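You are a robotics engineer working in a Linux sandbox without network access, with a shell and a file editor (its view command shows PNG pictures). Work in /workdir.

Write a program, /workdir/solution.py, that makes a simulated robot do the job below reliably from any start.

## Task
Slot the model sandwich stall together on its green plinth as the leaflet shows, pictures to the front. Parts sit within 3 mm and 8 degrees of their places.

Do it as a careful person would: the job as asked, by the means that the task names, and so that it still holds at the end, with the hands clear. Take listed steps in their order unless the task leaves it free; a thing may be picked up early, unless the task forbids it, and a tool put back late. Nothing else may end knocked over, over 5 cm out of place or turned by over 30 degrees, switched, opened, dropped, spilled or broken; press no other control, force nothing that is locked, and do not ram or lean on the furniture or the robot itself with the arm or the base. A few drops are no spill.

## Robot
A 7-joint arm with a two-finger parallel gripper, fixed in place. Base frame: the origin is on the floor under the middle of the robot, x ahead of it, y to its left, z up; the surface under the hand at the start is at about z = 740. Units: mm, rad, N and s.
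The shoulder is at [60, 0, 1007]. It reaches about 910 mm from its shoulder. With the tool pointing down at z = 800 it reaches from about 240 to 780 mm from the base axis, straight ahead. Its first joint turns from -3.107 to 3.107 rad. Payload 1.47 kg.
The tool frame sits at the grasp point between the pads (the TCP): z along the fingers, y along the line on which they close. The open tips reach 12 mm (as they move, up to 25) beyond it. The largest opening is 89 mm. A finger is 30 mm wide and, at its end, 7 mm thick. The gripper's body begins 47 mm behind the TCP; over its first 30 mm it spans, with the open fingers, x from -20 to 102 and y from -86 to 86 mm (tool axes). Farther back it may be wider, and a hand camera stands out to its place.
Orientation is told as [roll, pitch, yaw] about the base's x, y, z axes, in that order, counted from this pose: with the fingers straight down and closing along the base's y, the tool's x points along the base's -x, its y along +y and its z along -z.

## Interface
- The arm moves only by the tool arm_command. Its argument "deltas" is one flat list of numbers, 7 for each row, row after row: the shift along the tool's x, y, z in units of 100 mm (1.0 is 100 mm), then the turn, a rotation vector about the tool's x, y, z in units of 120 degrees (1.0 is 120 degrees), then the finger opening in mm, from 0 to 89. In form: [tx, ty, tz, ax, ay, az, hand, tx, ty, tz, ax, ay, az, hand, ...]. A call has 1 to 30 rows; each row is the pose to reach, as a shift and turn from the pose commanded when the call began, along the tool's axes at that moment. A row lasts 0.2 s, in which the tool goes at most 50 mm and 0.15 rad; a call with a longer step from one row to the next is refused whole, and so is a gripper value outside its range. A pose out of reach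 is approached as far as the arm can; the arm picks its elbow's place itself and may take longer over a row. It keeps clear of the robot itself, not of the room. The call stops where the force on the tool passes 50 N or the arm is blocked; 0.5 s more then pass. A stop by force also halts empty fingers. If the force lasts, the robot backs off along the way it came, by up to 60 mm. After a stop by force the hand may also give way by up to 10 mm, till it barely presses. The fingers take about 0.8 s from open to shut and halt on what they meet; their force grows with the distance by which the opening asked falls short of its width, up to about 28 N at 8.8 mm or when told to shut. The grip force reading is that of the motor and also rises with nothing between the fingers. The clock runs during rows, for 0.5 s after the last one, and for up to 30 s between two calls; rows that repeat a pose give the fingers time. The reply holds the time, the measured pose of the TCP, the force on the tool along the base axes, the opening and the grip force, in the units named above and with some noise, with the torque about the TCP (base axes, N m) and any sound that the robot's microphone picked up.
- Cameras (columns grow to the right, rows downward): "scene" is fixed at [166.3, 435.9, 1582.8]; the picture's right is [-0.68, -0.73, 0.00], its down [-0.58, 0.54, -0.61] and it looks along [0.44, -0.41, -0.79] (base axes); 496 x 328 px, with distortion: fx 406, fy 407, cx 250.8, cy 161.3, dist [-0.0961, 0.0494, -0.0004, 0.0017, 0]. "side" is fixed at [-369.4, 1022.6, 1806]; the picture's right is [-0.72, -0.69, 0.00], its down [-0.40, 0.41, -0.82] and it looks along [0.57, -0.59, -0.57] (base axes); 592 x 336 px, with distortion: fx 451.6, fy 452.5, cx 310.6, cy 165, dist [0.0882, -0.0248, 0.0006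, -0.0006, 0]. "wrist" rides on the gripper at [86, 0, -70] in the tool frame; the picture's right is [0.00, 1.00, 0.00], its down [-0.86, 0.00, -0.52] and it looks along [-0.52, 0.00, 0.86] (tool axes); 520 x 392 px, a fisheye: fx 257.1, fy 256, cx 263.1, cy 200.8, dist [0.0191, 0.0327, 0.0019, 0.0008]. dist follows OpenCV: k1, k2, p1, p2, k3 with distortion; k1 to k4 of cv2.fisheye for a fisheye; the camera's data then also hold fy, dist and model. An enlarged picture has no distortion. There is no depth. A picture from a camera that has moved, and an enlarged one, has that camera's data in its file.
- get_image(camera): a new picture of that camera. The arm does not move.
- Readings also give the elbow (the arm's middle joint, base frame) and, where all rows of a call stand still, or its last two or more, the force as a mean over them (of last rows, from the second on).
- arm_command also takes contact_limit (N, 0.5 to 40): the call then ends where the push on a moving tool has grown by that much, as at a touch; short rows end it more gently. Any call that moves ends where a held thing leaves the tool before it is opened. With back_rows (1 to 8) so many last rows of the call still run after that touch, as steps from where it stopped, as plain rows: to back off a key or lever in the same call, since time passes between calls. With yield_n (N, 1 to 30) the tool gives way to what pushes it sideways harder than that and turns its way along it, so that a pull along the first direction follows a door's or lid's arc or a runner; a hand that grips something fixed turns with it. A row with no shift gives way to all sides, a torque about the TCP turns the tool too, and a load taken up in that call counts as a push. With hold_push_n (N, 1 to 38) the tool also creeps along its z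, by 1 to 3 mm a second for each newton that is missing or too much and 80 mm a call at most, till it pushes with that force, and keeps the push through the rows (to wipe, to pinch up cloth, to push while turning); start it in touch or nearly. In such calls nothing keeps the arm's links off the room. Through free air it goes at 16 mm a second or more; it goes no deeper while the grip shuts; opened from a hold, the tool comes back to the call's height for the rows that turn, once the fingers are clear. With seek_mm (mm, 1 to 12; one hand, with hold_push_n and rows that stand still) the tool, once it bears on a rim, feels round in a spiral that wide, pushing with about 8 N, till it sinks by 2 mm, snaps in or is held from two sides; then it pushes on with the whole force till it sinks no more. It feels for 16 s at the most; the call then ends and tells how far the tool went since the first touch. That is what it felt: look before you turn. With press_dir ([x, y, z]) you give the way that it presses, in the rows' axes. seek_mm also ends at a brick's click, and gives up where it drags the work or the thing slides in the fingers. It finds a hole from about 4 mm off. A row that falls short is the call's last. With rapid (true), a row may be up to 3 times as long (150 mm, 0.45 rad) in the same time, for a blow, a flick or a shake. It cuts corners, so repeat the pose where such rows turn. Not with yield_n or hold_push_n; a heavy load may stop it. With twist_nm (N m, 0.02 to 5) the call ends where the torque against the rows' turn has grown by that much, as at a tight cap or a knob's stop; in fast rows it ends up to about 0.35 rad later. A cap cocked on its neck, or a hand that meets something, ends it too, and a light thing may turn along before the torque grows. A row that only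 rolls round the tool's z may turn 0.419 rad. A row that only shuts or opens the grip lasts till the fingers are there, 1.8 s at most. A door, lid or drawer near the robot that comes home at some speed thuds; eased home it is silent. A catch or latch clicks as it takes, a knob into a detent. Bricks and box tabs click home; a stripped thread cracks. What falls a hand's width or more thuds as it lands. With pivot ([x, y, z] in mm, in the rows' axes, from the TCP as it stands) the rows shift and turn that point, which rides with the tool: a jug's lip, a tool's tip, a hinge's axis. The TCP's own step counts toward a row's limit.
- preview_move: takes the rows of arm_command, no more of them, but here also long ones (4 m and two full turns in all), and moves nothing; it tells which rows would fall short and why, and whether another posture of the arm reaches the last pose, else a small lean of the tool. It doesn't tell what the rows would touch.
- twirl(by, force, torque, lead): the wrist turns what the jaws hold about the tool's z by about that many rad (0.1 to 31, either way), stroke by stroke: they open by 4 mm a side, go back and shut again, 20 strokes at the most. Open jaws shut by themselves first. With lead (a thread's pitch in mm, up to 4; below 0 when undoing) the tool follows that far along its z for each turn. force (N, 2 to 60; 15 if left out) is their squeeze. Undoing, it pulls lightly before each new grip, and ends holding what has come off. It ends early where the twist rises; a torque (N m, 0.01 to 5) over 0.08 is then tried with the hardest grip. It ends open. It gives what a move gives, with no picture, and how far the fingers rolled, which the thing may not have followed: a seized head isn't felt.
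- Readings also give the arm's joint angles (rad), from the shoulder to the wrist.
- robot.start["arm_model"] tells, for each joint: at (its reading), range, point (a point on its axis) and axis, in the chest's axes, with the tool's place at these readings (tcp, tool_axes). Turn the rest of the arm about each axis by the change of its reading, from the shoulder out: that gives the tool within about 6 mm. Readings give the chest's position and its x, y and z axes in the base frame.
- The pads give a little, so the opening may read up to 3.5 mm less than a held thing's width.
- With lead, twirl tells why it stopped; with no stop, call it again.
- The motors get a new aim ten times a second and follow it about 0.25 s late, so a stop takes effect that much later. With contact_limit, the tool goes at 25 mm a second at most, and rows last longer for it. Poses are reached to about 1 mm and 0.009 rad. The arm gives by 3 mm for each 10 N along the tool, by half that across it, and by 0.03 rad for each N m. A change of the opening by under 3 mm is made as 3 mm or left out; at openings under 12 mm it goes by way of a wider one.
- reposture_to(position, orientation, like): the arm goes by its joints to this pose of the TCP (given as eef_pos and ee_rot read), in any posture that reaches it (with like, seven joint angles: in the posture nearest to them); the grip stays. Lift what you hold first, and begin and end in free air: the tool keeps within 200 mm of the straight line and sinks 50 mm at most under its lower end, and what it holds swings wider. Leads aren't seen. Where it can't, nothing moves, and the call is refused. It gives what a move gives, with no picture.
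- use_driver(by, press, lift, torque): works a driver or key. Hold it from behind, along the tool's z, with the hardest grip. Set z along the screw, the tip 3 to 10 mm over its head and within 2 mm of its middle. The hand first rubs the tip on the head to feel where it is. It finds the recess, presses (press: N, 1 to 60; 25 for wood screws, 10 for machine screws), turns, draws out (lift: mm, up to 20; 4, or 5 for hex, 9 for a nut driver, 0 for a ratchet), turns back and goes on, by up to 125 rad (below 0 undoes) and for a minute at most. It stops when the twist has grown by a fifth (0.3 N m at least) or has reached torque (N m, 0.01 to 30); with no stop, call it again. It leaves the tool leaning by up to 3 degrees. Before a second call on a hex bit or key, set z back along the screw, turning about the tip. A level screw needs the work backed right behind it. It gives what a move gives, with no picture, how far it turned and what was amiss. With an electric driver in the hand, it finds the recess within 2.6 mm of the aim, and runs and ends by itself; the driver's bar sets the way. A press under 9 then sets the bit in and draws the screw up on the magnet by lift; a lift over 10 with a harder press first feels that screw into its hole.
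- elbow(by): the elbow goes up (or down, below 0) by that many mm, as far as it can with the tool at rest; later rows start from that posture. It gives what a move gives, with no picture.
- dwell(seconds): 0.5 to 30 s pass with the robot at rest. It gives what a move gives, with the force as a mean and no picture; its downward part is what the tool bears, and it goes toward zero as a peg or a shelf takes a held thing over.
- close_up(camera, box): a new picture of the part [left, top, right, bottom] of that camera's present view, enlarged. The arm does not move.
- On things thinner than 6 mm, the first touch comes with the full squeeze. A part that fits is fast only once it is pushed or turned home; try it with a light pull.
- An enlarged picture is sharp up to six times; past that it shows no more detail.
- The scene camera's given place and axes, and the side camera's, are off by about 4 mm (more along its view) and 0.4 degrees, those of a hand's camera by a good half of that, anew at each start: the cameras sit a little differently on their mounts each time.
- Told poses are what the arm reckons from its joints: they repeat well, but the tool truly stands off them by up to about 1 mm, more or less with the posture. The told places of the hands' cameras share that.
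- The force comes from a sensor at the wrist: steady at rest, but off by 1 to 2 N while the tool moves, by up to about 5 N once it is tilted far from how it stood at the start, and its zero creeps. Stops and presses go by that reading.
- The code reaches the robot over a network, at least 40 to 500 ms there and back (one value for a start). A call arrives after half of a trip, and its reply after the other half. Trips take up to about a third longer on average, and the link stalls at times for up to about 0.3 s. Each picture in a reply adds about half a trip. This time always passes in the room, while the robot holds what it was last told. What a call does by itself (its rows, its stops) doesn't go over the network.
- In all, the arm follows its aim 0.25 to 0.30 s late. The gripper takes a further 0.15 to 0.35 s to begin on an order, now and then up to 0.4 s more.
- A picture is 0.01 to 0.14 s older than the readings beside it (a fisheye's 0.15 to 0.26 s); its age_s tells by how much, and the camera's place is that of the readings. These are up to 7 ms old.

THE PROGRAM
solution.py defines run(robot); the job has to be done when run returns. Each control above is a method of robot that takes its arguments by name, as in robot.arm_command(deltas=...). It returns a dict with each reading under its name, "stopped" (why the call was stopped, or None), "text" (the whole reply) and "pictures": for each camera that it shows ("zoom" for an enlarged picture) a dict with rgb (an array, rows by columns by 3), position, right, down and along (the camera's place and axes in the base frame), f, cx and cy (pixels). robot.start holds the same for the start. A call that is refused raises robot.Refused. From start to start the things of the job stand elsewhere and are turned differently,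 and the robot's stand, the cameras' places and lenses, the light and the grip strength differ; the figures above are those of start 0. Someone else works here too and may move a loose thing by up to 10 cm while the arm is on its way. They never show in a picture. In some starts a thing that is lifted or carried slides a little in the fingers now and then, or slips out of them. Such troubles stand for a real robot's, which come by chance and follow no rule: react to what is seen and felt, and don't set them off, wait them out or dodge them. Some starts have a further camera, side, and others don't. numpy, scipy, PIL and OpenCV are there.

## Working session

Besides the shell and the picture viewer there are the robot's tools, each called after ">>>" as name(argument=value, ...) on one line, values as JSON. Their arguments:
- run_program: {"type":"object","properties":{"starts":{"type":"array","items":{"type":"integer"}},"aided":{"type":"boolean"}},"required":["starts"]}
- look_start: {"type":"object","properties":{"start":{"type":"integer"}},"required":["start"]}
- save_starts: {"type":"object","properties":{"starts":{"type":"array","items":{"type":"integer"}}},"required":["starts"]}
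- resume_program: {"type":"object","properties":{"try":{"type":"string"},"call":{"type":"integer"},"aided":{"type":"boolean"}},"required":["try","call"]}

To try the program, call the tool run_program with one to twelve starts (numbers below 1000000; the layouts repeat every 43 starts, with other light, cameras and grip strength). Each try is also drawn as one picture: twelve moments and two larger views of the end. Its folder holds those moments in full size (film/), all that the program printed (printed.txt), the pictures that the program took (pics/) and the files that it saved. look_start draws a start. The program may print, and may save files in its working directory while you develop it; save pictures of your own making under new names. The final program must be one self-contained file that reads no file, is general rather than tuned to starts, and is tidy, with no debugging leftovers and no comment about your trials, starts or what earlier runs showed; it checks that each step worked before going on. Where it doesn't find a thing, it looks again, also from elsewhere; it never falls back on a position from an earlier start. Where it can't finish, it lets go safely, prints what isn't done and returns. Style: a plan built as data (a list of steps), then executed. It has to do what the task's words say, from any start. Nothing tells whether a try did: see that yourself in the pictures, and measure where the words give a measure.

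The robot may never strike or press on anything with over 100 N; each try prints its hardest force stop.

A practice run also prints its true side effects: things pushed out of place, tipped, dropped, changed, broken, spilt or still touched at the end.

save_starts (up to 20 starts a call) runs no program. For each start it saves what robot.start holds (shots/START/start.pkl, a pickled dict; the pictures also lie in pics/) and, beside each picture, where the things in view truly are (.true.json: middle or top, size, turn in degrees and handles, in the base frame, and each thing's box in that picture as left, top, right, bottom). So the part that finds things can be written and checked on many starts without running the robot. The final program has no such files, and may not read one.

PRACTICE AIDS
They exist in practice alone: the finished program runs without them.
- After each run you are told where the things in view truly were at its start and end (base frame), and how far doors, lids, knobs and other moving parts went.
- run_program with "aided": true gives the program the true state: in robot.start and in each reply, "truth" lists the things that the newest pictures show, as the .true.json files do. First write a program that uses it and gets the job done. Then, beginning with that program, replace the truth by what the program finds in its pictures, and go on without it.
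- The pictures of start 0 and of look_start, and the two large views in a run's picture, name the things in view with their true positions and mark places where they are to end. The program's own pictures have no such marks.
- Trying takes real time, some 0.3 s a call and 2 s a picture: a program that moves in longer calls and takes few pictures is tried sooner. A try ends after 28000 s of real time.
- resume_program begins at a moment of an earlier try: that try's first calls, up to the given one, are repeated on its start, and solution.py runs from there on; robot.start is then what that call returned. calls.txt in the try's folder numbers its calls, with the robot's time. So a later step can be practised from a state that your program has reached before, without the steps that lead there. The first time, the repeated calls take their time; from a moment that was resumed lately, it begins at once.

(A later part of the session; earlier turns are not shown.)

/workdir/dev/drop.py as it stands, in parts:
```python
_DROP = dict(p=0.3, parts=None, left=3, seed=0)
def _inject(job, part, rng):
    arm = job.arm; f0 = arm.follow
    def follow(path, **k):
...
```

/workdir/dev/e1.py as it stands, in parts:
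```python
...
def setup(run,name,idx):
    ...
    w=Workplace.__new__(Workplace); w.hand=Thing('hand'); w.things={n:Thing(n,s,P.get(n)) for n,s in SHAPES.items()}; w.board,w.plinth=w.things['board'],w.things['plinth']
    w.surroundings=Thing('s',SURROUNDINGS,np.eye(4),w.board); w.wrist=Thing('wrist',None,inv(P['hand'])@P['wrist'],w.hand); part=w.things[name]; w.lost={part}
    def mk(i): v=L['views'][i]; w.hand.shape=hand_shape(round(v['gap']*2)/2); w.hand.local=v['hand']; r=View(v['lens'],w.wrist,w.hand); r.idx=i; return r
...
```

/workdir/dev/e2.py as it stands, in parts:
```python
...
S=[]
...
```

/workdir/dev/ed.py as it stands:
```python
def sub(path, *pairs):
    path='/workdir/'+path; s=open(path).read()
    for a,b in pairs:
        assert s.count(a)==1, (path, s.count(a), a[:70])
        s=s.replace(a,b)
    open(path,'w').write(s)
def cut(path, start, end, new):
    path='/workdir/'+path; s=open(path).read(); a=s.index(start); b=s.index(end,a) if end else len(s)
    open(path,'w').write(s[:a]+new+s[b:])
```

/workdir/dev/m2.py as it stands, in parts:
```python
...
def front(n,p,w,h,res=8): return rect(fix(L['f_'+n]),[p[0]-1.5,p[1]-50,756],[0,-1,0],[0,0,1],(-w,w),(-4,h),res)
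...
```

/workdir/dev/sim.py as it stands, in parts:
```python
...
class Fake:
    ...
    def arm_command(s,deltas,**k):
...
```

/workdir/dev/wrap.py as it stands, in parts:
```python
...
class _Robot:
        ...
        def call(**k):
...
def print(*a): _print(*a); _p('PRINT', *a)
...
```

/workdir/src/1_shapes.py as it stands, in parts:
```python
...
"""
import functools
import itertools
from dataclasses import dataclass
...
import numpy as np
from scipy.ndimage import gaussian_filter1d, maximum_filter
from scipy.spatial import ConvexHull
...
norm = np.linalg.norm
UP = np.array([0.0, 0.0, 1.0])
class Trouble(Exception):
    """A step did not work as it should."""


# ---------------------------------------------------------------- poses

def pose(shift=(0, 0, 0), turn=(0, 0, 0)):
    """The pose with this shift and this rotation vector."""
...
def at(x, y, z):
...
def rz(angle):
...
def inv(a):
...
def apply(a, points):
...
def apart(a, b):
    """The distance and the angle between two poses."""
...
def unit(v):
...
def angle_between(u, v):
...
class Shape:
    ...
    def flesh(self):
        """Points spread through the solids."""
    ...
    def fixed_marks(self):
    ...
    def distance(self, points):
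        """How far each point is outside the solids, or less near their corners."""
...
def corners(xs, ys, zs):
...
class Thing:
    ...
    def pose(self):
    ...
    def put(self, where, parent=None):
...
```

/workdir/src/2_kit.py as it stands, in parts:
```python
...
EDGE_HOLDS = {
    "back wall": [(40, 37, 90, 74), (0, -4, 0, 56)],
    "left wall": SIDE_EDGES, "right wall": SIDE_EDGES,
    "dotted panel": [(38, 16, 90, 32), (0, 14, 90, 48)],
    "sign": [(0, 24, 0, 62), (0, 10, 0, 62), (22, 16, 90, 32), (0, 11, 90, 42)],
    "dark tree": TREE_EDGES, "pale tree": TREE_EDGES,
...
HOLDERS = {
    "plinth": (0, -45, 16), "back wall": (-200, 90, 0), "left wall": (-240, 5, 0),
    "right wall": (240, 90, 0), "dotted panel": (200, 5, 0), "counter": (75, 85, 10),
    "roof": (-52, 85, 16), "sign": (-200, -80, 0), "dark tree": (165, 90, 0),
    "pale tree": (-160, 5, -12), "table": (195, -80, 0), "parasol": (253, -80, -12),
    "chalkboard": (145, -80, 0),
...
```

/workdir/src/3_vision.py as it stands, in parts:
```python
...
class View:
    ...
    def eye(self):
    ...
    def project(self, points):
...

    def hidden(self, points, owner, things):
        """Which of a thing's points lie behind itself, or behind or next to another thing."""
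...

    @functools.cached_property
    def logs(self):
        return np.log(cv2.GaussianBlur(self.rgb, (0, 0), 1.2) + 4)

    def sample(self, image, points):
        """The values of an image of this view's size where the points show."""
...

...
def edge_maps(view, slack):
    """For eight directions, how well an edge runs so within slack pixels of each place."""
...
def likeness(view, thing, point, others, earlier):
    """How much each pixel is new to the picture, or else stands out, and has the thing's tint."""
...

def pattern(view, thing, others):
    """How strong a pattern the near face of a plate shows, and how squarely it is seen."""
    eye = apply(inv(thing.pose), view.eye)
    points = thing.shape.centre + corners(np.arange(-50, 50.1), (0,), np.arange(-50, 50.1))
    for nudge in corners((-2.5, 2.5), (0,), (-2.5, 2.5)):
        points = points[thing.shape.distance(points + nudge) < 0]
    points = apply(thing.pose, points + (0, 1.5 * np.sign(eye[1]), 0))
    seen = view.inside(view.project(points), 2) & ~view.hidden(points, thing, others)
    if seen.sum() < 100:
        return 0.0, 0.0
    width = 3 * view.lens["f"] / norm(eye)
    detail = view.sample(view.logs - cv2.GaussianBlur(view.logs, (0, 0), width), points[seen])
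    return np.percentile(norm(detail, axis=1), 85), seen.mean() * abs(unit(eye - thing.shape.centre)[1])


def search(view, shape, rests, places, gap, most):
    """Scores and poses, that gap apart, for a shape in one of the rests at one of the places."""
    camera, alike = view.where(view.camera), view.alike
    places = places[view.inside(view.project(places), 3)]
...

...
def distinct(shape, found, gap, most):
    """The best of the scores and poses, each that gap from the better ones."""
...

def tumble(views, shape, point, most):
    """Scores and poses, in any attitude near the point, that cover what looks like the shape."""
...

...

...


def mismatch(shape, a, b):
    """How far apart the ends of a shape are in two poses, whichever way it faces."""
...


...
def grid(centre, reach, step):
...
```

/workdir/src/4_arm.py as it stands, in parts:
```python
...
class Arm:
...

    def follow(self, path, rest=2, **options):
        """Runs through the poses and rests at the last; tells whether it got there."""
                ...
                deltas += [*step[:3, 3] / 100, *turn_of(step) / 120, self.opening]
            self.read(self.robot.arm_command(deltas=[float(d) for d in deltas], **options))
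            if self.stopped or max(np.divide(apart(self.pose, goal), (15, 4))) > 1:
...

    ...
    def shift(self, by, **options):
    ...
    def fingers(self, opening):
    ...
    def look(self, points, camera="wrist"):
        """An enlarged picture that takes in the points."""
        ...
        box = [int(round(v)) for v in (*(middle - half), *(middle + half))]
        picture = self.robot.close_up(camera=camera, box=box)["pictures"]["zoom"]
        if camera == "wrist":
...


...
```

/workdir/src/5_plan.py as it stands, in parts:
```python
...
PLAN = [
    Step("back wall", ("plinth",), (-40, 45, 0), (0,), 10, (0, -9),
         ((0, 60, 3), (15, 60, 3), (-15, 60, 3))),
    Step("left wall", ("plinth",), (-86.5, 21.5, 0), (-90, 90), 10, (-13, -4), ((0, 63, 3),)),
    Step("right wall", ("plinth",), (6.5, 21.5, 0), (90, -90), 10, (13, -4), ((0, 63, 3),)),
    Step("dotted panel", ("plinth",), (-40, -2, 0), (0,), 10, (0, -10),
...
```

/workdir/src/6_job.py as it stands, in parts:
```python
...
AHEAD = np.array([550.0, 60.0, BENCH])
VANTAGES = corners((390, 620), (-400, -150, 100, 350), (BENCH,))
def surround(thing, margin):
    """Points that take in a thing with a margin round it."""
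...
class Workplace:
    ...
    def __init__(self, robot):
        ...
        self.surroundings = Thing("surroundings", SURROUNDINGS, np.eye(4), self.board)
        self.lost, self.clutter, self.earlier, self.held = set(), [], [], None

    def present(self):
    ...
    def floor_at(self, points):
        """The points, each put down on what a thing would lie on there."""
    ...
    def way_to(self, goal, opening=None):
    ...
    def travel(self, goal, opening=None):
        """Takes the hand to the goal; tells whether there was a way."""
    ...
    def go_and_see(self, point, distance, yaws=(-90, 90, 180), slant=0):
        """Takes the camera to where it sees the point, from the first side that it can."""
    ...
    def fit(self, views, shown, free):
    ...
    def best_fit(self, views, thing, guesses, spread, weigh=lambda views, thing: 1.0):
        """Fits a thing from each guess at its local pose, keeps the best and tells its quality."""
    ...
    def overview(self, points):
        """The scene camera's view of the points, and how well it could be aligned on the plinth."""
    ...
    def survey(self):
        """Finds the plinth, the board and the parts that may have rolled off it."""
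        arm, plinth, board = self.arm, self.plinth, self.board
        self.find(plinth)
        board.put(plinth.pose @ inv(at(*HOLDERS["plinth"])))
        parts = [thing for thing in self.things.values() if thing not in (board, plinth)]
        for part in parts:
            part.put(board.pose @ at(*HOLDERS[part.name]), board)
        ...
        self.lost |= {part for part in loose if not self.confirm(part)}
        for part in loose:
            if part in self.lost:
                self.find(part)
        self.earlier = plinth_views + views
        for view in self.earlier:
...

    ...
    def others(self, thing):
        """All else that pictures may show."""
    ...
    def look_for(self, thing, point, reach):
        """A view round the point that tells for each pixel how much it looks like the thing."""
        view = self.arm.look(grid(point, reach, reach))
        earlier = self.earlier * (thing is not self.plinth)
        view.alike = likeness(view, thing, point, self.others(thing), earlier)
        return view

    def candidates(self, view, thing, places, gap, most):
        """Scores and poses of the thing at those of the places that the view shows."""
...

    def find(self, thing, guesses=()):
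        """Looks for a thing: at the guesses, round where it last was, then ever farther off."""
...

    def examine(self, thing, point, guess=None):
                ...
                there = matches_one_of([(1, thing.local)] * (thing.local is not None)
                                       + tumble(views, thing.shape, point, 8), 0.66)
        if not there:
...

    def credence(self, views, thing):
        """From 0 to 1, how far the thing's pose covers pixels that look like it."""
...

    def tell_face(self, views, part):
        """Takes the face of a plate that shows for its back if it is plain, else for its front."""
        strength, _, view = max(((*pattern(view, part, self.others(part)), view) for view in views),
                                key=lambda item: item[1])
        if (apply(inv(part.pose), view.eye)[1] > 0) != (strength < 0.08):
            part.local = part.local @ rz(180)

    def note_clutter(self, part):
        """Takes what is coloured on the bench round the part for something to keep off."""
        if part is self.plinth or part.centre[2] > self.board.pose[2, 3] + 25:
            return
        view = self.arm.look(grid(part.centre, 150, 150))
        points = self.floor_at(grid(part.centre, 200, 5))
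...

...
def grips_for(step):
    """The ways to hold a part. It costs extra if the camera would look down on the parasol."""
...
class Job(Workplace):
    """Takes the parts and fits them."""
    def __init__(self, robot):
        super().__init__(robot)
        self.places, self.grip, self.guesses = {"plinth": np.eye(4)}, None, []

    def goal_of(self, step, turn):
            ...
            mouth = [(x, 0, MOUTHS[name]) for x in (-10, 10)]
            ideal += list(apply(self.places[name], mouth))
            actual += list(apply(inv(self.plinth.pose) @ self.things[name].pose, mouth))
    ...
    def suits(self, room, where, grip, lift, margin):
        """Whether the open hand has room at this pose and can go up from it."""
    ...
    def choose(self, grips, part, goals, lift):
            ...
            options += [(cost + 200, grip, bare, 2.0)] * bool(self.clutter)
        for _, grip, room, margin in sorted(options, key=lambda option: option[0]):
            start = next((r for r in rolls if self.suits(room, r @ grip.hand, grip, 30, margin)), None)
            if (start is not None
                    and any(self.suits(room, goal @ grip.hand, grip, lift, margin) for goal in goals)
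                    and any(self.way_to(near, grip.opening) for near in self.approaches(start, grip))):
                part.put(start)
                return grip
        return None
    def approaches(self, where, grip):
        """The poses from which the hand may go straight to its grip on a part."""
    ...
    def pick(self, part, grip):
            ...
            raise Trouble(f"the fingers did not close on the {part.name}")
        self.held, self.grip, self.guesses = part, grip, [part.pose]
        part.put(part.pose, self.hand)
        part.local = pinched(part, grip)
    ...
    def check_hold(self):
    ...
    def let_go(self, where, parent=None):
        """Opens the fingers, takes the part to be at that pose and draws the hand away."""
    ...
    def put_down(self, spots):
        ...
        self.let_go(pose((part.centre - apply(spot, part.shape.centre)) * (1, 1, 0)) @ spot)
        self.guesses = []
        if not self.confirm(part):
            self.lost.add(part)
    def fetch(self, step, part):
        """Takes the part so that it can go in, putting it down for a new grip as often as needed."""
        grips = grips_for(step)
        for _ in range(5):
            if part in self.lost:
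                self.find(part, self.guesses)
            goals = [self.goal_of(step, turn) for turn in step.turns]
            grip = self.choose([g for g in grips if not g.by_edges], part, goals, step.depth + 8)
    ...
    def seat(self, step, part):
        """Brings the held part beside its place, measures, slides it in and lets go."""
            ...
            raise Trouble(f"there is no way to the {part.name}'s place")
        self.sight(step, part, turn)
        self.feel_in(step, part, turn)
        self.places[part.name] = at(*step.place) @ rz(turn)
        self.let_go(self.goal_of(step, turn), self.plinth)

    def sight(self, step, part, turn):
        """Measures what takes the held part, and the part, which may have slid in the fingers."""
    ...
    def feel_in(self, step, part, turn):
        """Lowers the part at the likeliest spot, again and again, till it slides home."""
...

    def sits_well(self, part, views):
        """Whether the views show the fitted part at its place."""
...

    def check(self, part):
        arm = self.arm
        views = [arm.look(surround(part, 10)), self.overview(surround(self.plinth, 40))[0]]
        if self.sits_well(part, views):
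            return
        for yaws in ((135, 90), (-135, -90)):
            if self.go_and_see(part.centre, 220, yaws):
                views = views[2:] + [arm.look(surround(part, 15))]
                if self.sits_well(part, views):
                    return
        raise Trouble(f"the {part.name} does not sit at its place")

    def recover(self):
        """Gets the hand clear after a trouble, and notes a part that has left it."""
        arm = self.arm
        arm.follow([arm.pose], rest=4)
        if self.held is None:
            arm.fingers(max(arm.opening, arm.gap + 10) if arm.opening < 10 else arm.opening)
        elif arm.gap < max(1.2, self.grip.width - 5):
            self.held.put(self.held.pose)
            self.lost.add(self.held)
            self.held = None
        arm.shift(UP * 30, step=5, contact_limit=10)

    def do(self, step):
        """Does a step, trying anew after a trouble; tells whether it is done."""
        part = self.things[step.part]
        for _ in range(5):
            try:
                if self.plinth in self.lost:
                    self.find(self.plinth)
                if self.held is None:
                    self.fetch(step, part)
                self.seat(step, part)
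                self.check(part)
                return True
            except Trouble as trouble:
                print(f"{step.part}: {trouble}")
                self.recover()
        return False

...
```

View /workdir/m.png

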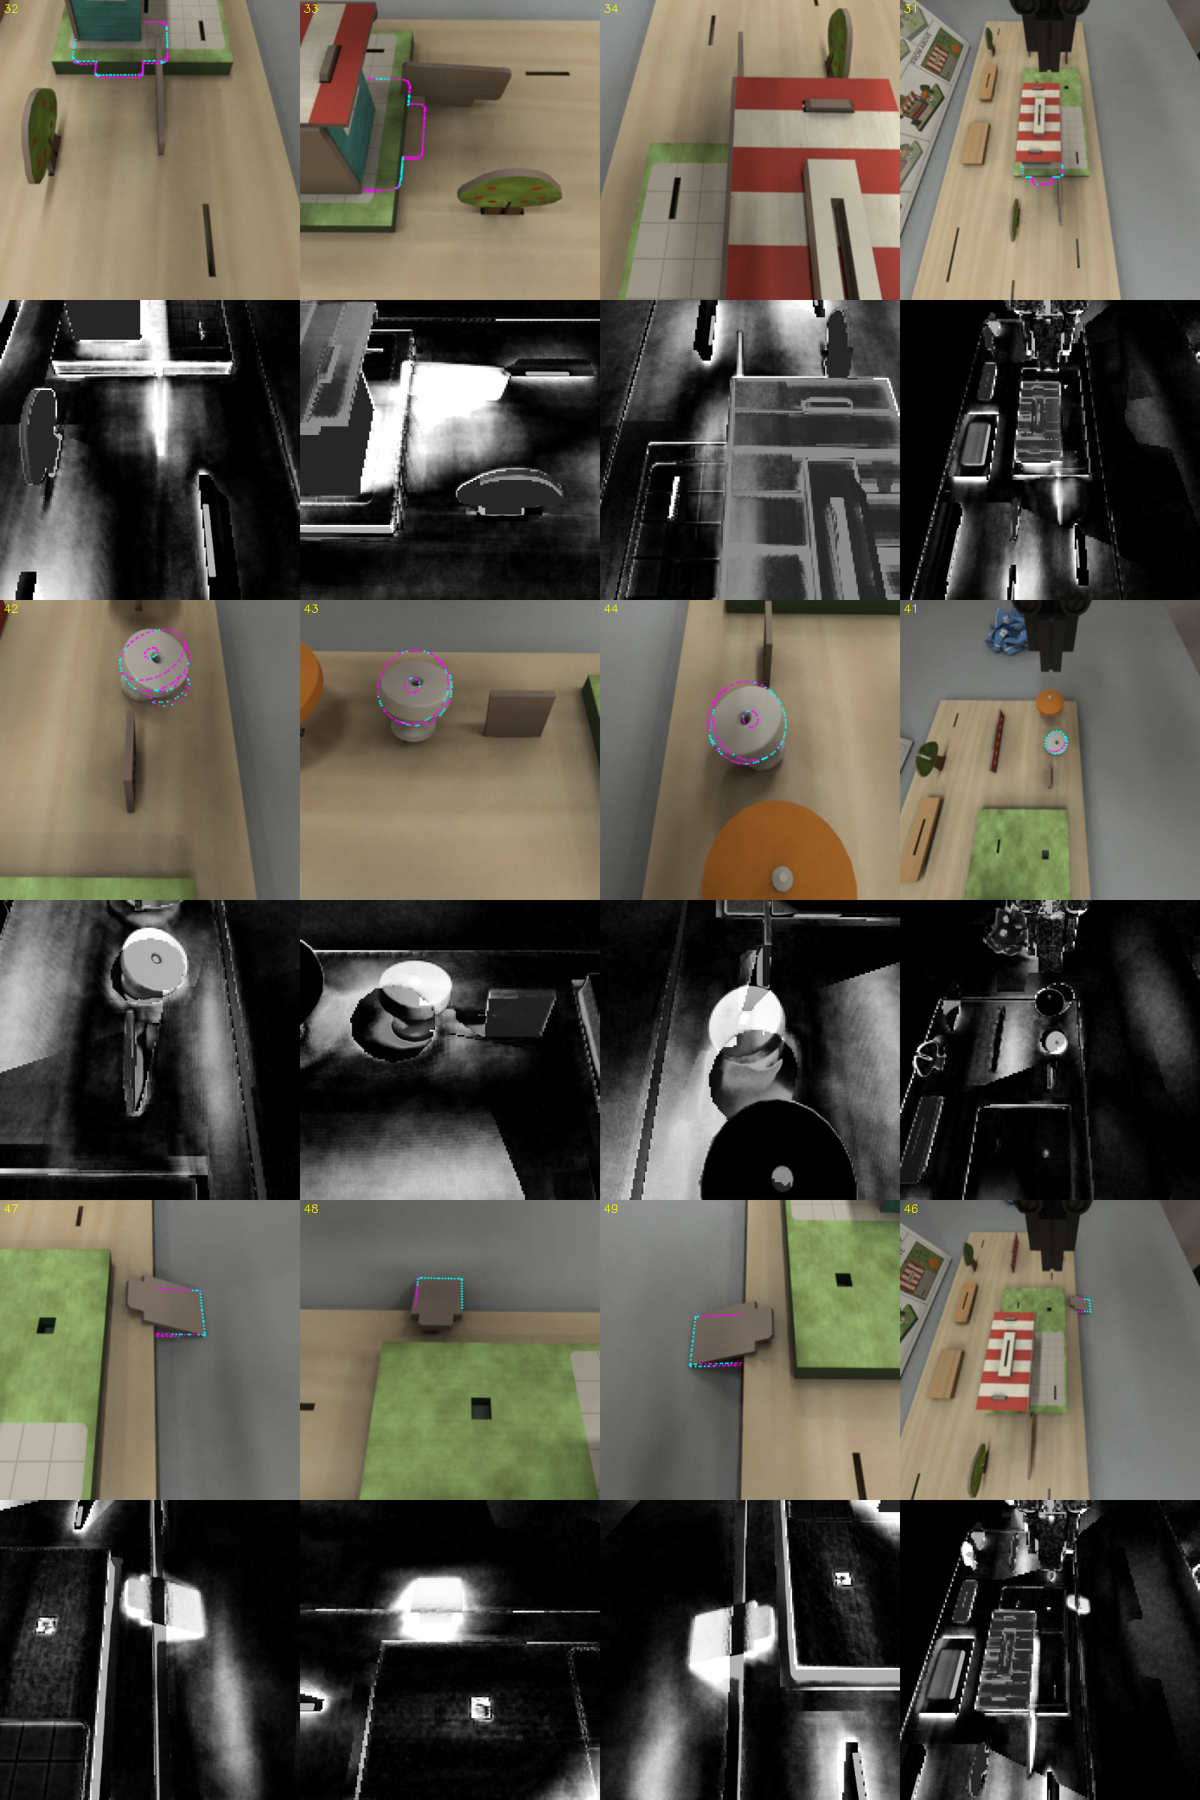

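View /workdir/m2.png

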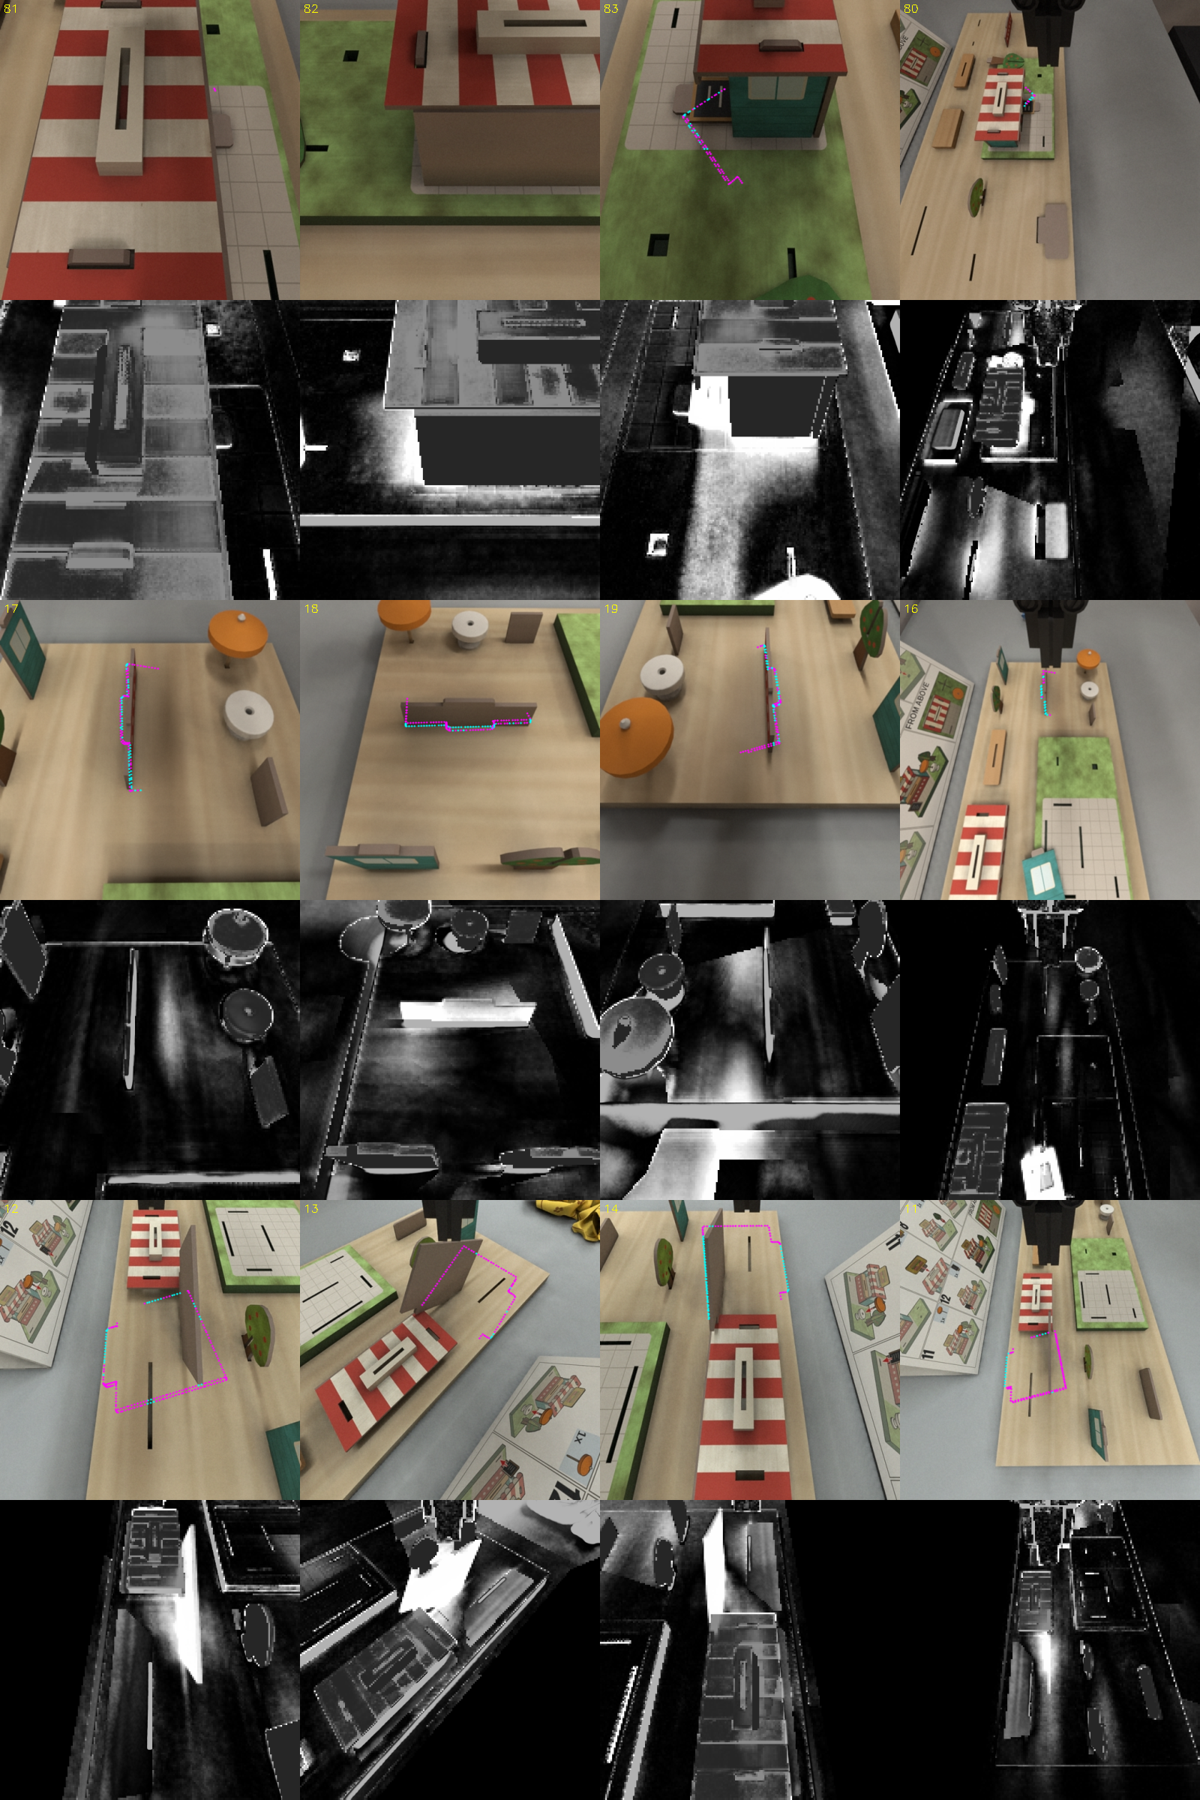

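```bash
cd /workdir/dev; python3 - <<'E'
from ed import *
cut('src/3_vision.py','def tumble(','def mismatch(','''def carve(views, places, things):
    """For places in space, how much all views show a new thing there, and an edge of it."""
    body, rim = np.ones((2, len(places)), np.float32)
    for view in views:
        scale = view.lens["f"] / norm(places.mean(0) - view.eye)
        edges = np.clip(edge_maps(view, max(1, round(0.8 * scale))).max(0), 0, 1)
        body *= view.sample(maximum_filter(view.alike, round(2 * scale)), places) ** (2 / len(views))
        rim *= view.sample(edges + 0.05, places) ** (1 / len(views))
    some = np.flatnonzero(body > 0.03)
    for thing in things:
        inside = thing.shape.distance(apply(inv(thing.pose), places[some])) < -1.5
        body[some[inside]] = 0
    return body, rim * np.sqrt(body)


def tumble(views, shape, point, things, most):
    """Scores and poses, in any attitude near the point, that fill what looks like the shape."""
    random, reach = np.random.default_rng(0), round(shape.radius / 2 + 17)
    steps, low = np.arange(2 * reach), point - (2 * reach, 2 * reach, 20)
    places = low + 2 * np.stack(np.meshgrid(steps, steps, steps[:reach + 20], indexing="ij"), -1)
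    fields = [field.reshape(places.shape[:3]) for field in carve(views, places.reshape(-1, 3), things)]
    marks = shape.fixed_marks[:, :3]
    probes = [(p - shape.centre).astype(np.float32)
              for p in (shape.flesh[:40], marks[random.permutation(len(marks))[:80]])]

    def score(centres, turns, slack):
        turns, total = turns.as_matrix().astype(np.float32), 1.0
        for field, points in zip(fields, probes):
            field = np.pad(gaussian_filter(maximum_filter(field, 2 * slack + 1), 0.5 + slack / 2), 1)
            cells = ((centres - low + 3)[:, None].astype(np.float32) + points @ turns.transpose(0, 2, 1)) / 2
            cells = np.ravel_multi_index(cells.astype(int).T, field.shape, mode="clip")
            total = total * field.ravel()[cells].mean(0)
        return total

    weights = gaussian_filter(fields[1] ** 2, shape.radius / 8).ravel().astype(float) + 1e-12
    centres = places.reshape(-1, 3)[random.choice(len(weights), 60000, p=weights / weights.sum())]
    turns = Rotation.from_quat(random.normal(size=(60000, 4)))
    best = np.argsort(-score(centres, turns, 2))[:300]
    for scatter in np.geomspace(7, 0.7, 12):
        steps = (scatter * random.normal(size=(300, 30, 6)) * np.linspace(0, 1, 30)[:, None]).reshape(-1, 6)
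        best = np.repeat(best, 30)
        centres = centres[best] + steps[:, :3]
        turns = Rotation.from_rotvec(steps[:, 3:] * 1.3 / shape.radius) * turns[best]
        scores = score(centres, turns, int(scatter / 2.5))
        best = scores.reshape(300, 30).argmax(1) + 30 * np.arange(300)
    found = [(scores[k], pose(centres[k], turns[k].as_rotvec(degrees=True)) @ pose(-shape.centre))
             for k in best]
    return distinct(shape, found, 8, most)


''')
sub('src/1_shapes.py',('import gaussian_filter1d,','import gaussian_filter, gaussian_filter1d,'))
cut('src/1_shapes.py','    @functools.cached_property\n    def facets','    @functools.cached_property\n    def centre','')
sub('src/6_job.py',('tumble(views, thing.shape, point, 8)','tumble(views, thing.shape, point, self.others(thing), 8)'))
E
cat > e3.py <<'E'
from e2 import *
def two(n):
    run,s,prev=S[n]; w,part,views=setup(run,s['name'],[s['wide']]+s['views']); wide=views.pop(0); c=np.array(s['truth']['centre']); point=s['point']
    for v in views: v.alike=likeness(v,part,point,w.others(part),w.earlier)
    t0=time.time(); F=tumble(views,part.shape,point,w.others(part),8); t1=time.time(); R=[]
    for sc,g in F:
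        q=w.best_fit(views,part,[g],(3,3,3,5,5,5),w.credence); R.append(f"{sc:.2f}/{norm(apply(g,part.shape.centre)-c):.0f}>{q:.2f}/{norm(part.centre-c):.0f}")
    return f"{n:2} {part.name[:9]:9} t{s['truth']['tilt']:3} {t1-t0:.0f}s "+' '.join(R)
if __name__=='__main__': print('\n'.join(Pool(2).map(two,[int(a) for a in sys.argv[1:]])))
E
time python3 e3.py 4 5 6 7 18 19 23 25 26 27 28 0
```

```text
 4 sign      t  8 5s 0.29/3>0.76/1 0.28/3>0.54/5 0.28/4>0.48/2 0.28/3>0.75/0 0.27/2>0.76/1 0.27/4>0.50/3 0.26/6>0.49/4 0.26/3>0.54/4
 5 dark tree t  0 4s 0.35/1>0.75/1 0.31/26>0.47/26 0.31/5>0.55/4 0.31/25>0.45/23 0.31/6>0.54/1 0.30/29>0.45/28 0.30/24>0.43/24 0.29/25>0.48/26
 6 table     t 21 3s 0.19/24>0.24/26 0.19/27>0.25/26 0.19/14>0.28/15 0.19/19>0.28/18 0.18/10>0.25/7 0.18/25>0.21/25 0.18/19>0.20/19 0.18/17>0.21/18
 7 chalkboar t120 4s 0.43/0>0.82/0 0.33/2>0.52/0 0.30/3>0.28/2 0.27/12>0.37/12 0.26/3>0.25/2 0.25/4>0.23/3 0.24/5>0.21/5 0.24/14>0.29/12
18 table     t  0 3s 0.20/29>0.34/28 0.18/12>0.35/10 0.18/17>0.20/17 0.17/19>0.18/17 0.17/25>0.25/25 0.17/9>0.41/7 0.17/16>0.22/13 0.17/20>0.18/20
19 chalkboar t 90 4s 0.13/42>0.27/39 0.13/41>0.24/40 0.13/43>0.25/41 0.13/47>0.25/45 0.12/52>0.18/50 0.12/35>0.28/35 0.12/44>0.27/43 0.12/43>0.24/42
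23 dark tree t 81 6s 0.60/1>0.90/1 0.56/2>0.91/1 0.53/3>0.90/1 0.42/6>0.43/1 0.41/8>0.32/8 0.41/32>0.37/33 0.40/7>0.34/7 0.40/25>0.35/27
25 dotted pa t  0 5s 0.17/10>0.76/5 0.16/10>0.66/8 0.15/3>0.91/1 0.14/13>0.43/11 0.13/16>0.55/15 0.13/17>0.55/18 0.13/10>0.56/11 0.13/24>0.43/23
26 roof      t 10 7s 0.51/30>0.37/30 0.51/34>0.41/35 0.51/17>0.37/17 0.51/24>0.44/26 0.50/25>0.47/27 0.50/34>0.46/32 0.50/32>0.43/33 0.50/35>0.35/36
27 back wall t 20 7s 0.44/1>0.86/1 0.40/3>0.86/1 0.38/5>0.56/1 0.37/0>0.44/2 0.37/7>0.56/10 0.35/7>0.49/5 0.33/7>0.50/6 0.33/12>0.48/8
28 back wall t  0 8s 0.42/1>0.54/4 0.40/2>0.79/1 0.38/12>0.49/14 0.37/11>0.52/12 0.37/6>0.42/9 0.37/10>0.49/11 0.36/11>0.45/11 0.36/6>0.47/6
 0 back wall t 90 4s 0.06/3>0.79/2 0.05/6>0.56/1 0.03/8>0.44/8 0.03/8>0.25/9 0.03/16>0.23/16 0.03/18>0.32/22 0.03/9>0.43/10 0.03/14>0.19/14
real	1m14.661s
user	2m10.425s
sys	0m7.704s
```

```bash
cd /workdir/dev; python3 - <<'E'
from ed import *
cut('src/6_job.py','    def find(self','    def credence(','''    def find(self, thing):
        """Looks for a thing: where it was taken from or brought to, then ever farther off."""
        last = AHEAD if thing.local is None else thing.centre
        self.lost.add(thing)
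        for haunt in self.haunts.get(thing, ()):
            point = apply(haunt, thing.shape.centre)
            if norm((point - last)[:2]) < 60 and self.examine(thing, self.floor_at([point])[0]):
                return
        points = self.floor_at([last, last, *sorted(VANTAGES, key=lambda p: norm(p - last))])
        for point, yaws in zip(points, itertools.cycle([(-90, 90, 180), (180, 90, -90)])):
            if not self.go_and_see(point, 330, yaws):
                continue
            leads = self.leads(self.look_for(thing, point, 180), thing, point, last)
            if any(self.examine(thing, lead) for lead in leads[:3]):
                return
        raise Hopeless(f"the {thing.name} was not found")

    def examine(self, thing, point):
        """Whether close looks from several sides show the thing near the point; it is then put there."""
        shape, views, before = thing.shape, [], (thing.local, thing.parent)
        reach, spread = shape.radius + 35, (3, 3, 3, 5, 5, 5)
        if thing is self.plinth:
            spread = (4, 4, 10 * (self.board.local is None), 0, 0, 3)
        places = self.floor_at(grid(point, 36, max(2.4, shape.radius / 35)))
        haunts = [haunt for haunt in self.haunts.get(thing, ())
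                  if norm((apply(haunt, shape.centre) - point)[:2]) < 50]

        def look_from(*sides):
            for yaws in sides:
                if self.go_and_see(point, 170 + 0.8 * reach, yaws, 12):
                    views.append(self.look_for(thing, point, reach))

        def best_of(known, found):
            guesses = [*known, *(where for _, where in found)]
            return self.best_fit(views, thing, guesses, spread, self.credence)

        thing.put(None)
        look_from(*[(-90, 90), (180, 135, -135)][:1 if self.board.local is None else 2])
        flat = [found for view in views for found in self.candidates(view, thing, places, 12, 4)]
        there = best_of(haunts, flat) > (0.68 if thing is self.plinth else 0.8)
        if not there and thing is not self.plinth and any(view.alike.mean() > 0.01 for view in views):
            look_from((90, 45, -45))
            known = haunts + [thing.local] * (thing.local is not None)
            there = best_of(known, tumble(views, shape, point, self.others(thing), 10)) > 0.66
        if not there:
            thing.local, thing.parent = before
            return False
        self.lost.remove(thing)
        if thing.name in EDGE_HOLDS:
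            self.tell_face(views, thing)
        self.note_clutter(thing)
        return True

''')
cut('src/6_job.py','    def tell_face(','    def note_clutter(','''    def tell_face(self, views, part):
        """Takes the face of a plate that shows for its back if it is plain, else for its front."""
        strength, square, view = max(((*pattern(view, part, self.others(part)), view) for view in views),
                                     key=lambda item: item[1])
        if square < 0.15:
            wrong = part.pose[:3, 1] @ self.board.pose[:3, 1] < 0
        else:
            wrong = (apply(inv(part.pose), view.eye)[1] > 0) != (strength < 0.1)
        if wrong:
            part.local = part.local @ rz(180)

''')
sub('src/1_shapes.py',('''    """A step did not work as it should."""
''','''    """A step did not work as it should."""


class Hopeless(Trouble):
    """A trouble that another attempt would not mend."""
'''))
sub('src/6_job.py',
 ("        self.lost, self.clutter, self.earlier, self.held = set(), [], [], None\n","        self.lost, self.haunts, self.clutter, self.earlier, self.held = set(), {}, [], [], None\n"),
 ("        self.held, self.grip, self.guesses = part, grip, [part.pose]\n","        self.held, self.grip, self.haunts[part] = part, grip, [part.pose]\n"),
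 ("        self.guesses = []\n        if not self.confirm","        self.haunts[part] = [part.pose]\n        if not self.confirm"),
 ("self.find(part, self.guesses)","self.find(part)"),
 ("self.places, self.grip, self.guesses = {\"plinth\": np.eye(4)}, None, []","self.places, self.grip = {\"plinth\": np.eye(4)}, None"),
)
sub('dev/e1.py',("w.lost={part}","w.lost={part}; w.haunts={part:[P0['board']@at(*HOLDERS[name])]}"))
E
grep -n "guesses" ../src/6_job.py; time python3 e2.py 4 5 6 7 18 25 26 27 28 0
```

```text
93:    def best_fit(self, views, thing, guesses, spread, weigh=lambda views, thing: 1.0):
96:        for thing.local in guesses:
238:            guesses = [*known, *(where for _, where in found)]
239:            return self.best_fit(views, thing, guesses, spread, self.credence)
 4 ok  start2   sign         tilt   8/  8 err   0.5 q [0.33, 0.76] lead [(2, 20)] [[0.17, 0.01], [0.08, 0.48], [0.09, 0.0]] 23s
 5 ok  start2   dark tree    tilt   0/  0 err   1.3 q [0.84] lead [(3, 41)] [[0.61, 0.03], [0.53, 0.52]] 11s
 6 no  start2   table        tilt  21/  3 err   4.7 q [0.41, 0.41] lead [(0, 10)]  18s
 7 ok  start2   chalkboard   tilt 120/120 err   0.3 q [0.57, 0.82] lead [(0, 6)] [[0.07, 0.74], [0.07, 0.52], [0.06, 0.76]] 23s
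18 ok  start40  table        tilt   0/  1 err   0.9 q [0.92] lead [(0, 20)]  11s
25 ok  start53  dotted panel tilt   0/  0 err   1.2 q [0.92] lead [(0, 25)] [[0.9, 0.06], [0.19, 0.39]] 14s
26 ok  start53  roof         tilt  10/ 10 err   1.9 q [0.73, 0.73] lead [(0, 2)]  29s
27 ok  start4   back wall    tilt  20/ 27 err   0.8 q [0.31, 0.86] lead [(0, 32)] [[0.17, 0.14], [0.06, 0.49], [0.3, 0.13]] 23s
28 ok  start2   back wall    tilt   0/  0 err   0.7 q [0.38, 0.79] lead [(1, 40)] [[0.33, 0.15], [0.05, 0.39], [0.31, 0.16]] 23s
 0 ok  start10  back wall    tilt  90/ 90 err   1.7 q [0.83] lead [(0, 2)] [[0.02, 0.88], [0.02, 0.89]] 14s
real	1m39.472s
user	2m58.935s
sys	0m6.291s
```

```bash
cd /workdir/dev; python3 - <<'E'
from ed import *
cut('src/3_vision.py','def pattern(','def search(','''def pattern(view, thing, others):
    """How strong a pattern the near face of a plate shows, and how squarely it is seen."""
    eye = apply(inv(thing.pose), view.eye)
    points = thing.shape.centre + corners(np.arange(-50, 50.1), (0,), np.arange(-50, 50.1))
    face = (thing.shape.distance(points) < 0).reshape(101, 101)
    points = apply(thing.pose, points + (0, 1.5 * np.sign(eye[1]), 0))
    seen = view.inside(view.project(points), 2) & ~view.hidden(points, thing, others)
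    seen = ~maximum_filter(~(face & seen.reshape(101, 101)), 7)
    if seen.sum() < 100:
        return 0.0, 0.0
    logs = view.sample(view.logs, points).reshape(101, 101, 3)
    ground = gaussian_filter(logs * seen[..., None], (3, 3, 0))[seen]
    detail = logs[seen] - ground / gaussian_filter(seen * 1.0, 3)[seen, None]
    square = abs(unit(eye - thing.shape.centre)[1]) * seen.sum() / (~maximum_filter(~face, 7)).sum()
    return np.percentile(norm(detail, axis=1), 85), square


''')
E
time python3 e2.py 0 1 3 4 5 7 11 13 17 21 25 27 28 12
```

```text
 0 ok  start10  back wall    tilt  90/ 90 err   1.7 q [0.83] lead [(0, 2)] [[0.01, 0.88], [0.02, 0.89]] 13s
 1 ok  start10  right wall   tilt  90/ 90 err   1.7 q [0.96] lead [(0, 5)] [[0.26, 0.9], [0.24, 0.8]] 11s
 3 ok  start10  sign         tilt  90/ 89 err   1.8 q [0.88] lead [(0, 4)] [[0.01, 0.86], [0.01, 0.91]] 13s
 4 ok  start2   sign         tilt   8/  8 err   0.5 q [0.33, 0.76] lead [(2, 20)] [[0.08, 0.01], [0.03, 0.47], [0.04, 0.0]] 21s
 5 ok  start2   dark tree    tilt   0/  0 err   1.3 q [0.84] lead [(3, 41)] [[0.09, 0.03], [0.52, 0.5]] 12s
 7 ok  start2   chalkboard   tilt 120/120 err   0.3 q [0.57, 0.82] lead [(0, 6)] [[0.02, 0.74], [0.02, 0.52], [0.02, 0.76]] 18s
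11 ok  start23  sign         tilt  90/ 91 err   0.4 q [0.86] lead [(0, 1)] [[0.35, 0.92], [0.35, 0.91]] 14s
13 ok  start32  dotted panel tilt  90/ 90 err   0.4 q [0.96] lead [(0, 2)] [[0.01, 0.9], [0.01, 0.88]] 13s
17 ok  start40  dark tree    tilt  90/ 90 err   0.5 q [0.9] lead [(0, 1)] [[0.23, 0.87], [0.19, 0.86]] 13s
21 ok  start41  dotted panel tilt  90/ 89 err   0.5 q [0.94] lead [(0, 1)] [[0.03, 0.88], [0.02, 0.87]] 12s
25 ok  start53  dotted panel tilt   0/  0 err   1.2 q [0.92] lead [(0, 25)] [[0.2, 0.06], [0.03, 0.42]] 13s
27 ok  start4   back wall    tilt  20/ 27 err   0.8 q [0.31, 0.86] lead [(0, 32)] [[0.03, 0.14], [0.02, 0.48], [0.03, 0.13]] 22s
28 ok  start2   back wall    tilt   0/  0 err   0.7 q [0.38, 0.79] lead [(1, 40)] [[0.17, 0.15], [0.02, 0.39], [0.14, 0.16]] 19s
12 ok  start32  left wall    tilt  90/ 90 err   0.2 q [0.99] lead [(0, 1)] [[0.28, 0.83], [0.27, 0.89]] 8s
real	1m50.334s
user	3m18.575s
sys	0m6.362s
```

```bash
cd /workdir/dev; python3 - <<'E'
from ed import *
sub('src/6_job.py',
 ("!= (strength < 0.1)","!= (strength < 0.08)"),
 ('''        arm, plinth, board = self.arm, self.plinth, self.board
        self.find(plinth)
''','''        arm, plinth, board = self.arm, self.plinth, self.board
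        for thing in self.things.values():
            thing.put(None)
        self.find(plinth)
'''),
 ('''        for part in loose:
            if part in self.lost:
                self.find(part)
''','''        for part in loose:
            with contextlib.suppress(Hopeless):
                self.locate(part)
'''),
 ("        earlier = self.earlier * (thing is not self.plinth)\n","        earlier = [old for old in self.earlier if thing in old.known and thing is not self.plinth]\n"),
 ('''    def find(self, thing):
''','''    def locate(self, thing):
        if thing in self.lost:
            self.find(thing)

    def find(self, thing):
'''),
 ('''        self.places, self.grip = {"plinth": np.eye(4)}, None

''','''        self.grip = None

    def place_of(self, name):
        """A thing's place in the plinth's frame, of the ways it may face the one nearest to its own."""
        if name == "plinth":
            return np.eye(4)
        step = next(step for step in PLAN if step.part == name)
        now = inv(self.plinth.pose) @ self.things[name].pose
        return min((at(*step.place) @ rz(turn) for turn in step.turns), key=lambda p: apart(p, now)[1])

    def in_place(self, part):
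        place = self.plinth.pose @ self.place_of(part.name)
        tilt, angle = angle_between(part.pose[:3, 2], UP), apart(part.pose, place)[1]
        return (norm(part.centre - apply(place, part.shape.centre)) < 2.6
                and (tilt if part.shape.profile else angle) < 6)

'''),
 ("apply(self.places[name], mouth)","apply(self.place_of(name), mouth)"),
 ('''        for _, grip, room, margin in sorted(options, key=lambda option: option[0]):
            start = next((r for r in rolls if self.suits(room, r @ grip.hand, grip, 30, margin)), None)
            if (start is not None
                    and any(self.suits(room, goal @ grip.hand, grip, lift, margin) for goal in goals)
                    and any(self.way_to(near, grip.opening) for near in self.approaches(start, grip))):
                part.put(start)
''','''
        def usable():
            for _, grip, room, margin in sorted(options, key=lambda option: option[0]):
                starts = (r for r in rolls if self.suits(room, r @ grip.hand, grip, 30, margin))
                for start in itertools.islice(starts, 1):
                    if any(self.suits(room, goal @ grip.hand, grip, lift, margin) for goal in goals):
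                        yield grip, start

        for grip, start in itertools.islice(usable(), 15):
            if any(self.way_to(near, grip.opening) for near in self.approaches(start, grip)):
                part.put(start)
'''),
 ('''        """Takes the part so that it can go in, putting it down for a new grip as often as needed."""
        grips = grips_for(step)
        for _ in range(5):
            if part in self.lost:
                self.find(part)
''','''        """Takes the part so that it can go in, putting it down for a new grip as often as needed."""
        grips = grips_for(step)
        for _ in range(5):
            self.locate(part)
'''),
 ('''        self.sight(step, part, turn)
        self.feel_in(step, part, turn)
        self.places[part.name] = at(*step.place) @ rz(turn)
''','''        self.haunts[part][1:] = [goal]
        self.sight(step, part, turn)
        self.feel_in(step, part, turn)
'''),
)
cut('src/6_job.py','    def sits_well(',None,'''    def check(self, part):
        """Looks whether the fitted part is at its place, from other sides too if in doubt."""
        arm, before = self.arm, part.local
        spread = (0.8, 0.8, 1.2, 1, 1, 0 if part.shape.profile else 1)
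        views = [arm.look(surround(part, 10)), self.overview(surround(self.plinth, 40))[0]]
        for yaws in ((), (135, 90), (-135, -90)):
            if self.go_and_see(part.centre, 220, yaws):
                views = [view for view in views if view.camera is self.wrist][-1:]
                views.append(arm.look(surround(part, 15)))
            part.local = before
            if self.fit(views, [part], {part: spread}) > 0.5 and self.in_place(part):
                return
        self.lost.add(part)
        raise Trouble(f"the {part.name} does not sit at its place")

    def do(self, step):
        part = self.things[step.part]
        self.locate(self.plinth)
        self.locate(part)
        if self.held is None:
            if self.in_place(part):
                return part.put(part.pose, self.plinth)
            self.fetch(step, part)
        self.seat(step, part)
        self.check(part)

    def recover(self):
        """Gets the hand clear after a trouble, and notes a part that has left it."""
        arm = self.arm
        arm.follow([arm.pose], rest=4)
        if self.held is None:
            arm.fingers(max(arm.opening, arm.gap + 10) if arm.opening < 10 else arm.opening)
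        elif arm.gap < max(1.2, self.grip.width - 5):
            self.held.put(self.held.pose)
            self.lost.add(self.held)
            self.held = None
        arm.shift(UP * 30, step=5, contact_limit=10)

    def persist(self, action, *arguments):
        """Does something, trying anew after a trouble; tells whether it is done."""
        for _ in range(6):
            try:
                action(*arguments)
                return True
            except Trouble as trouble:
                print(f"Trouble: {trouble}.")
                with contextlib.suppress(Trouble):
                    self.recover()
                if isinstance(trouble, Hopeless):
                    break
        return False

    def withdraw(self):
        """Takes a part that is still held back to where it came from, and the hand well clear."""
        arm = self.arm
        if self.held is not None:
            if self.travel(pose(25 * UP) @ self.haunts[self.held][0] @ inv(self.held.local)):
                self.check_hold()
            arm.shift(-300 * UP, step=4, contact_limit=2)
            self.let_go(self.held.pose)
        if self.plinth.local is None or not self.go_and_see(self.plinth.centre, 330):
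            arm.shift(80 * UP, contact_limit=5)


def run(robot):
    job, left = Job(robot), list(PLAN)
    if job.persist(job.survey):
        while left and job.persist(job.do, left[0]):
            del left[0]
    job.persist(job.withdraw)
    print(f"Not fitted: {', '.join(step.part for step in left)}." if left else "The stall is complete.")
''')
sub('src/1_shapes.py',("import functools\n","import contextlib\nimport functools\n"))
sub('src/4_arm.py',
 ('''    def follow(self, path''','''    def call(self, control, **arguments):
        try:
            return getattr(self.robot, control)(**arguments)
        except self.robot.Refused as refusal:
            raise Trouble(f"the robot refused a call ({refusal})") from refusal

    def follow(self, path'''),
 ('self.robot.arm_command(deltas=','self.call("arm_command", deltas='),
 ('self.robot.close_up(camera=camera','self.call("close_up", camera=camera'),
)
E
cd ..; cp dev/drop.py dev/x.py; cat >> dev/x.py <<'E'
_DROP.update(parts=['back wall', 'left wall'])
PLAN_ALL = list(PLAN)
def run(robot):
    job = Job(robot); job.persist(job.survey)
    for step in PLAN[:2]:
        if not job.persist(job.do, step): print('FAILED', step.part); break
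    job.persist(job.withdraw)
E
sed -i 's/^def _inject(job, part, rng):/def _inject(job, part, rng):/' dev/x.py; ./build.sh dev/x.py
```

```text
1919 solution.py
```

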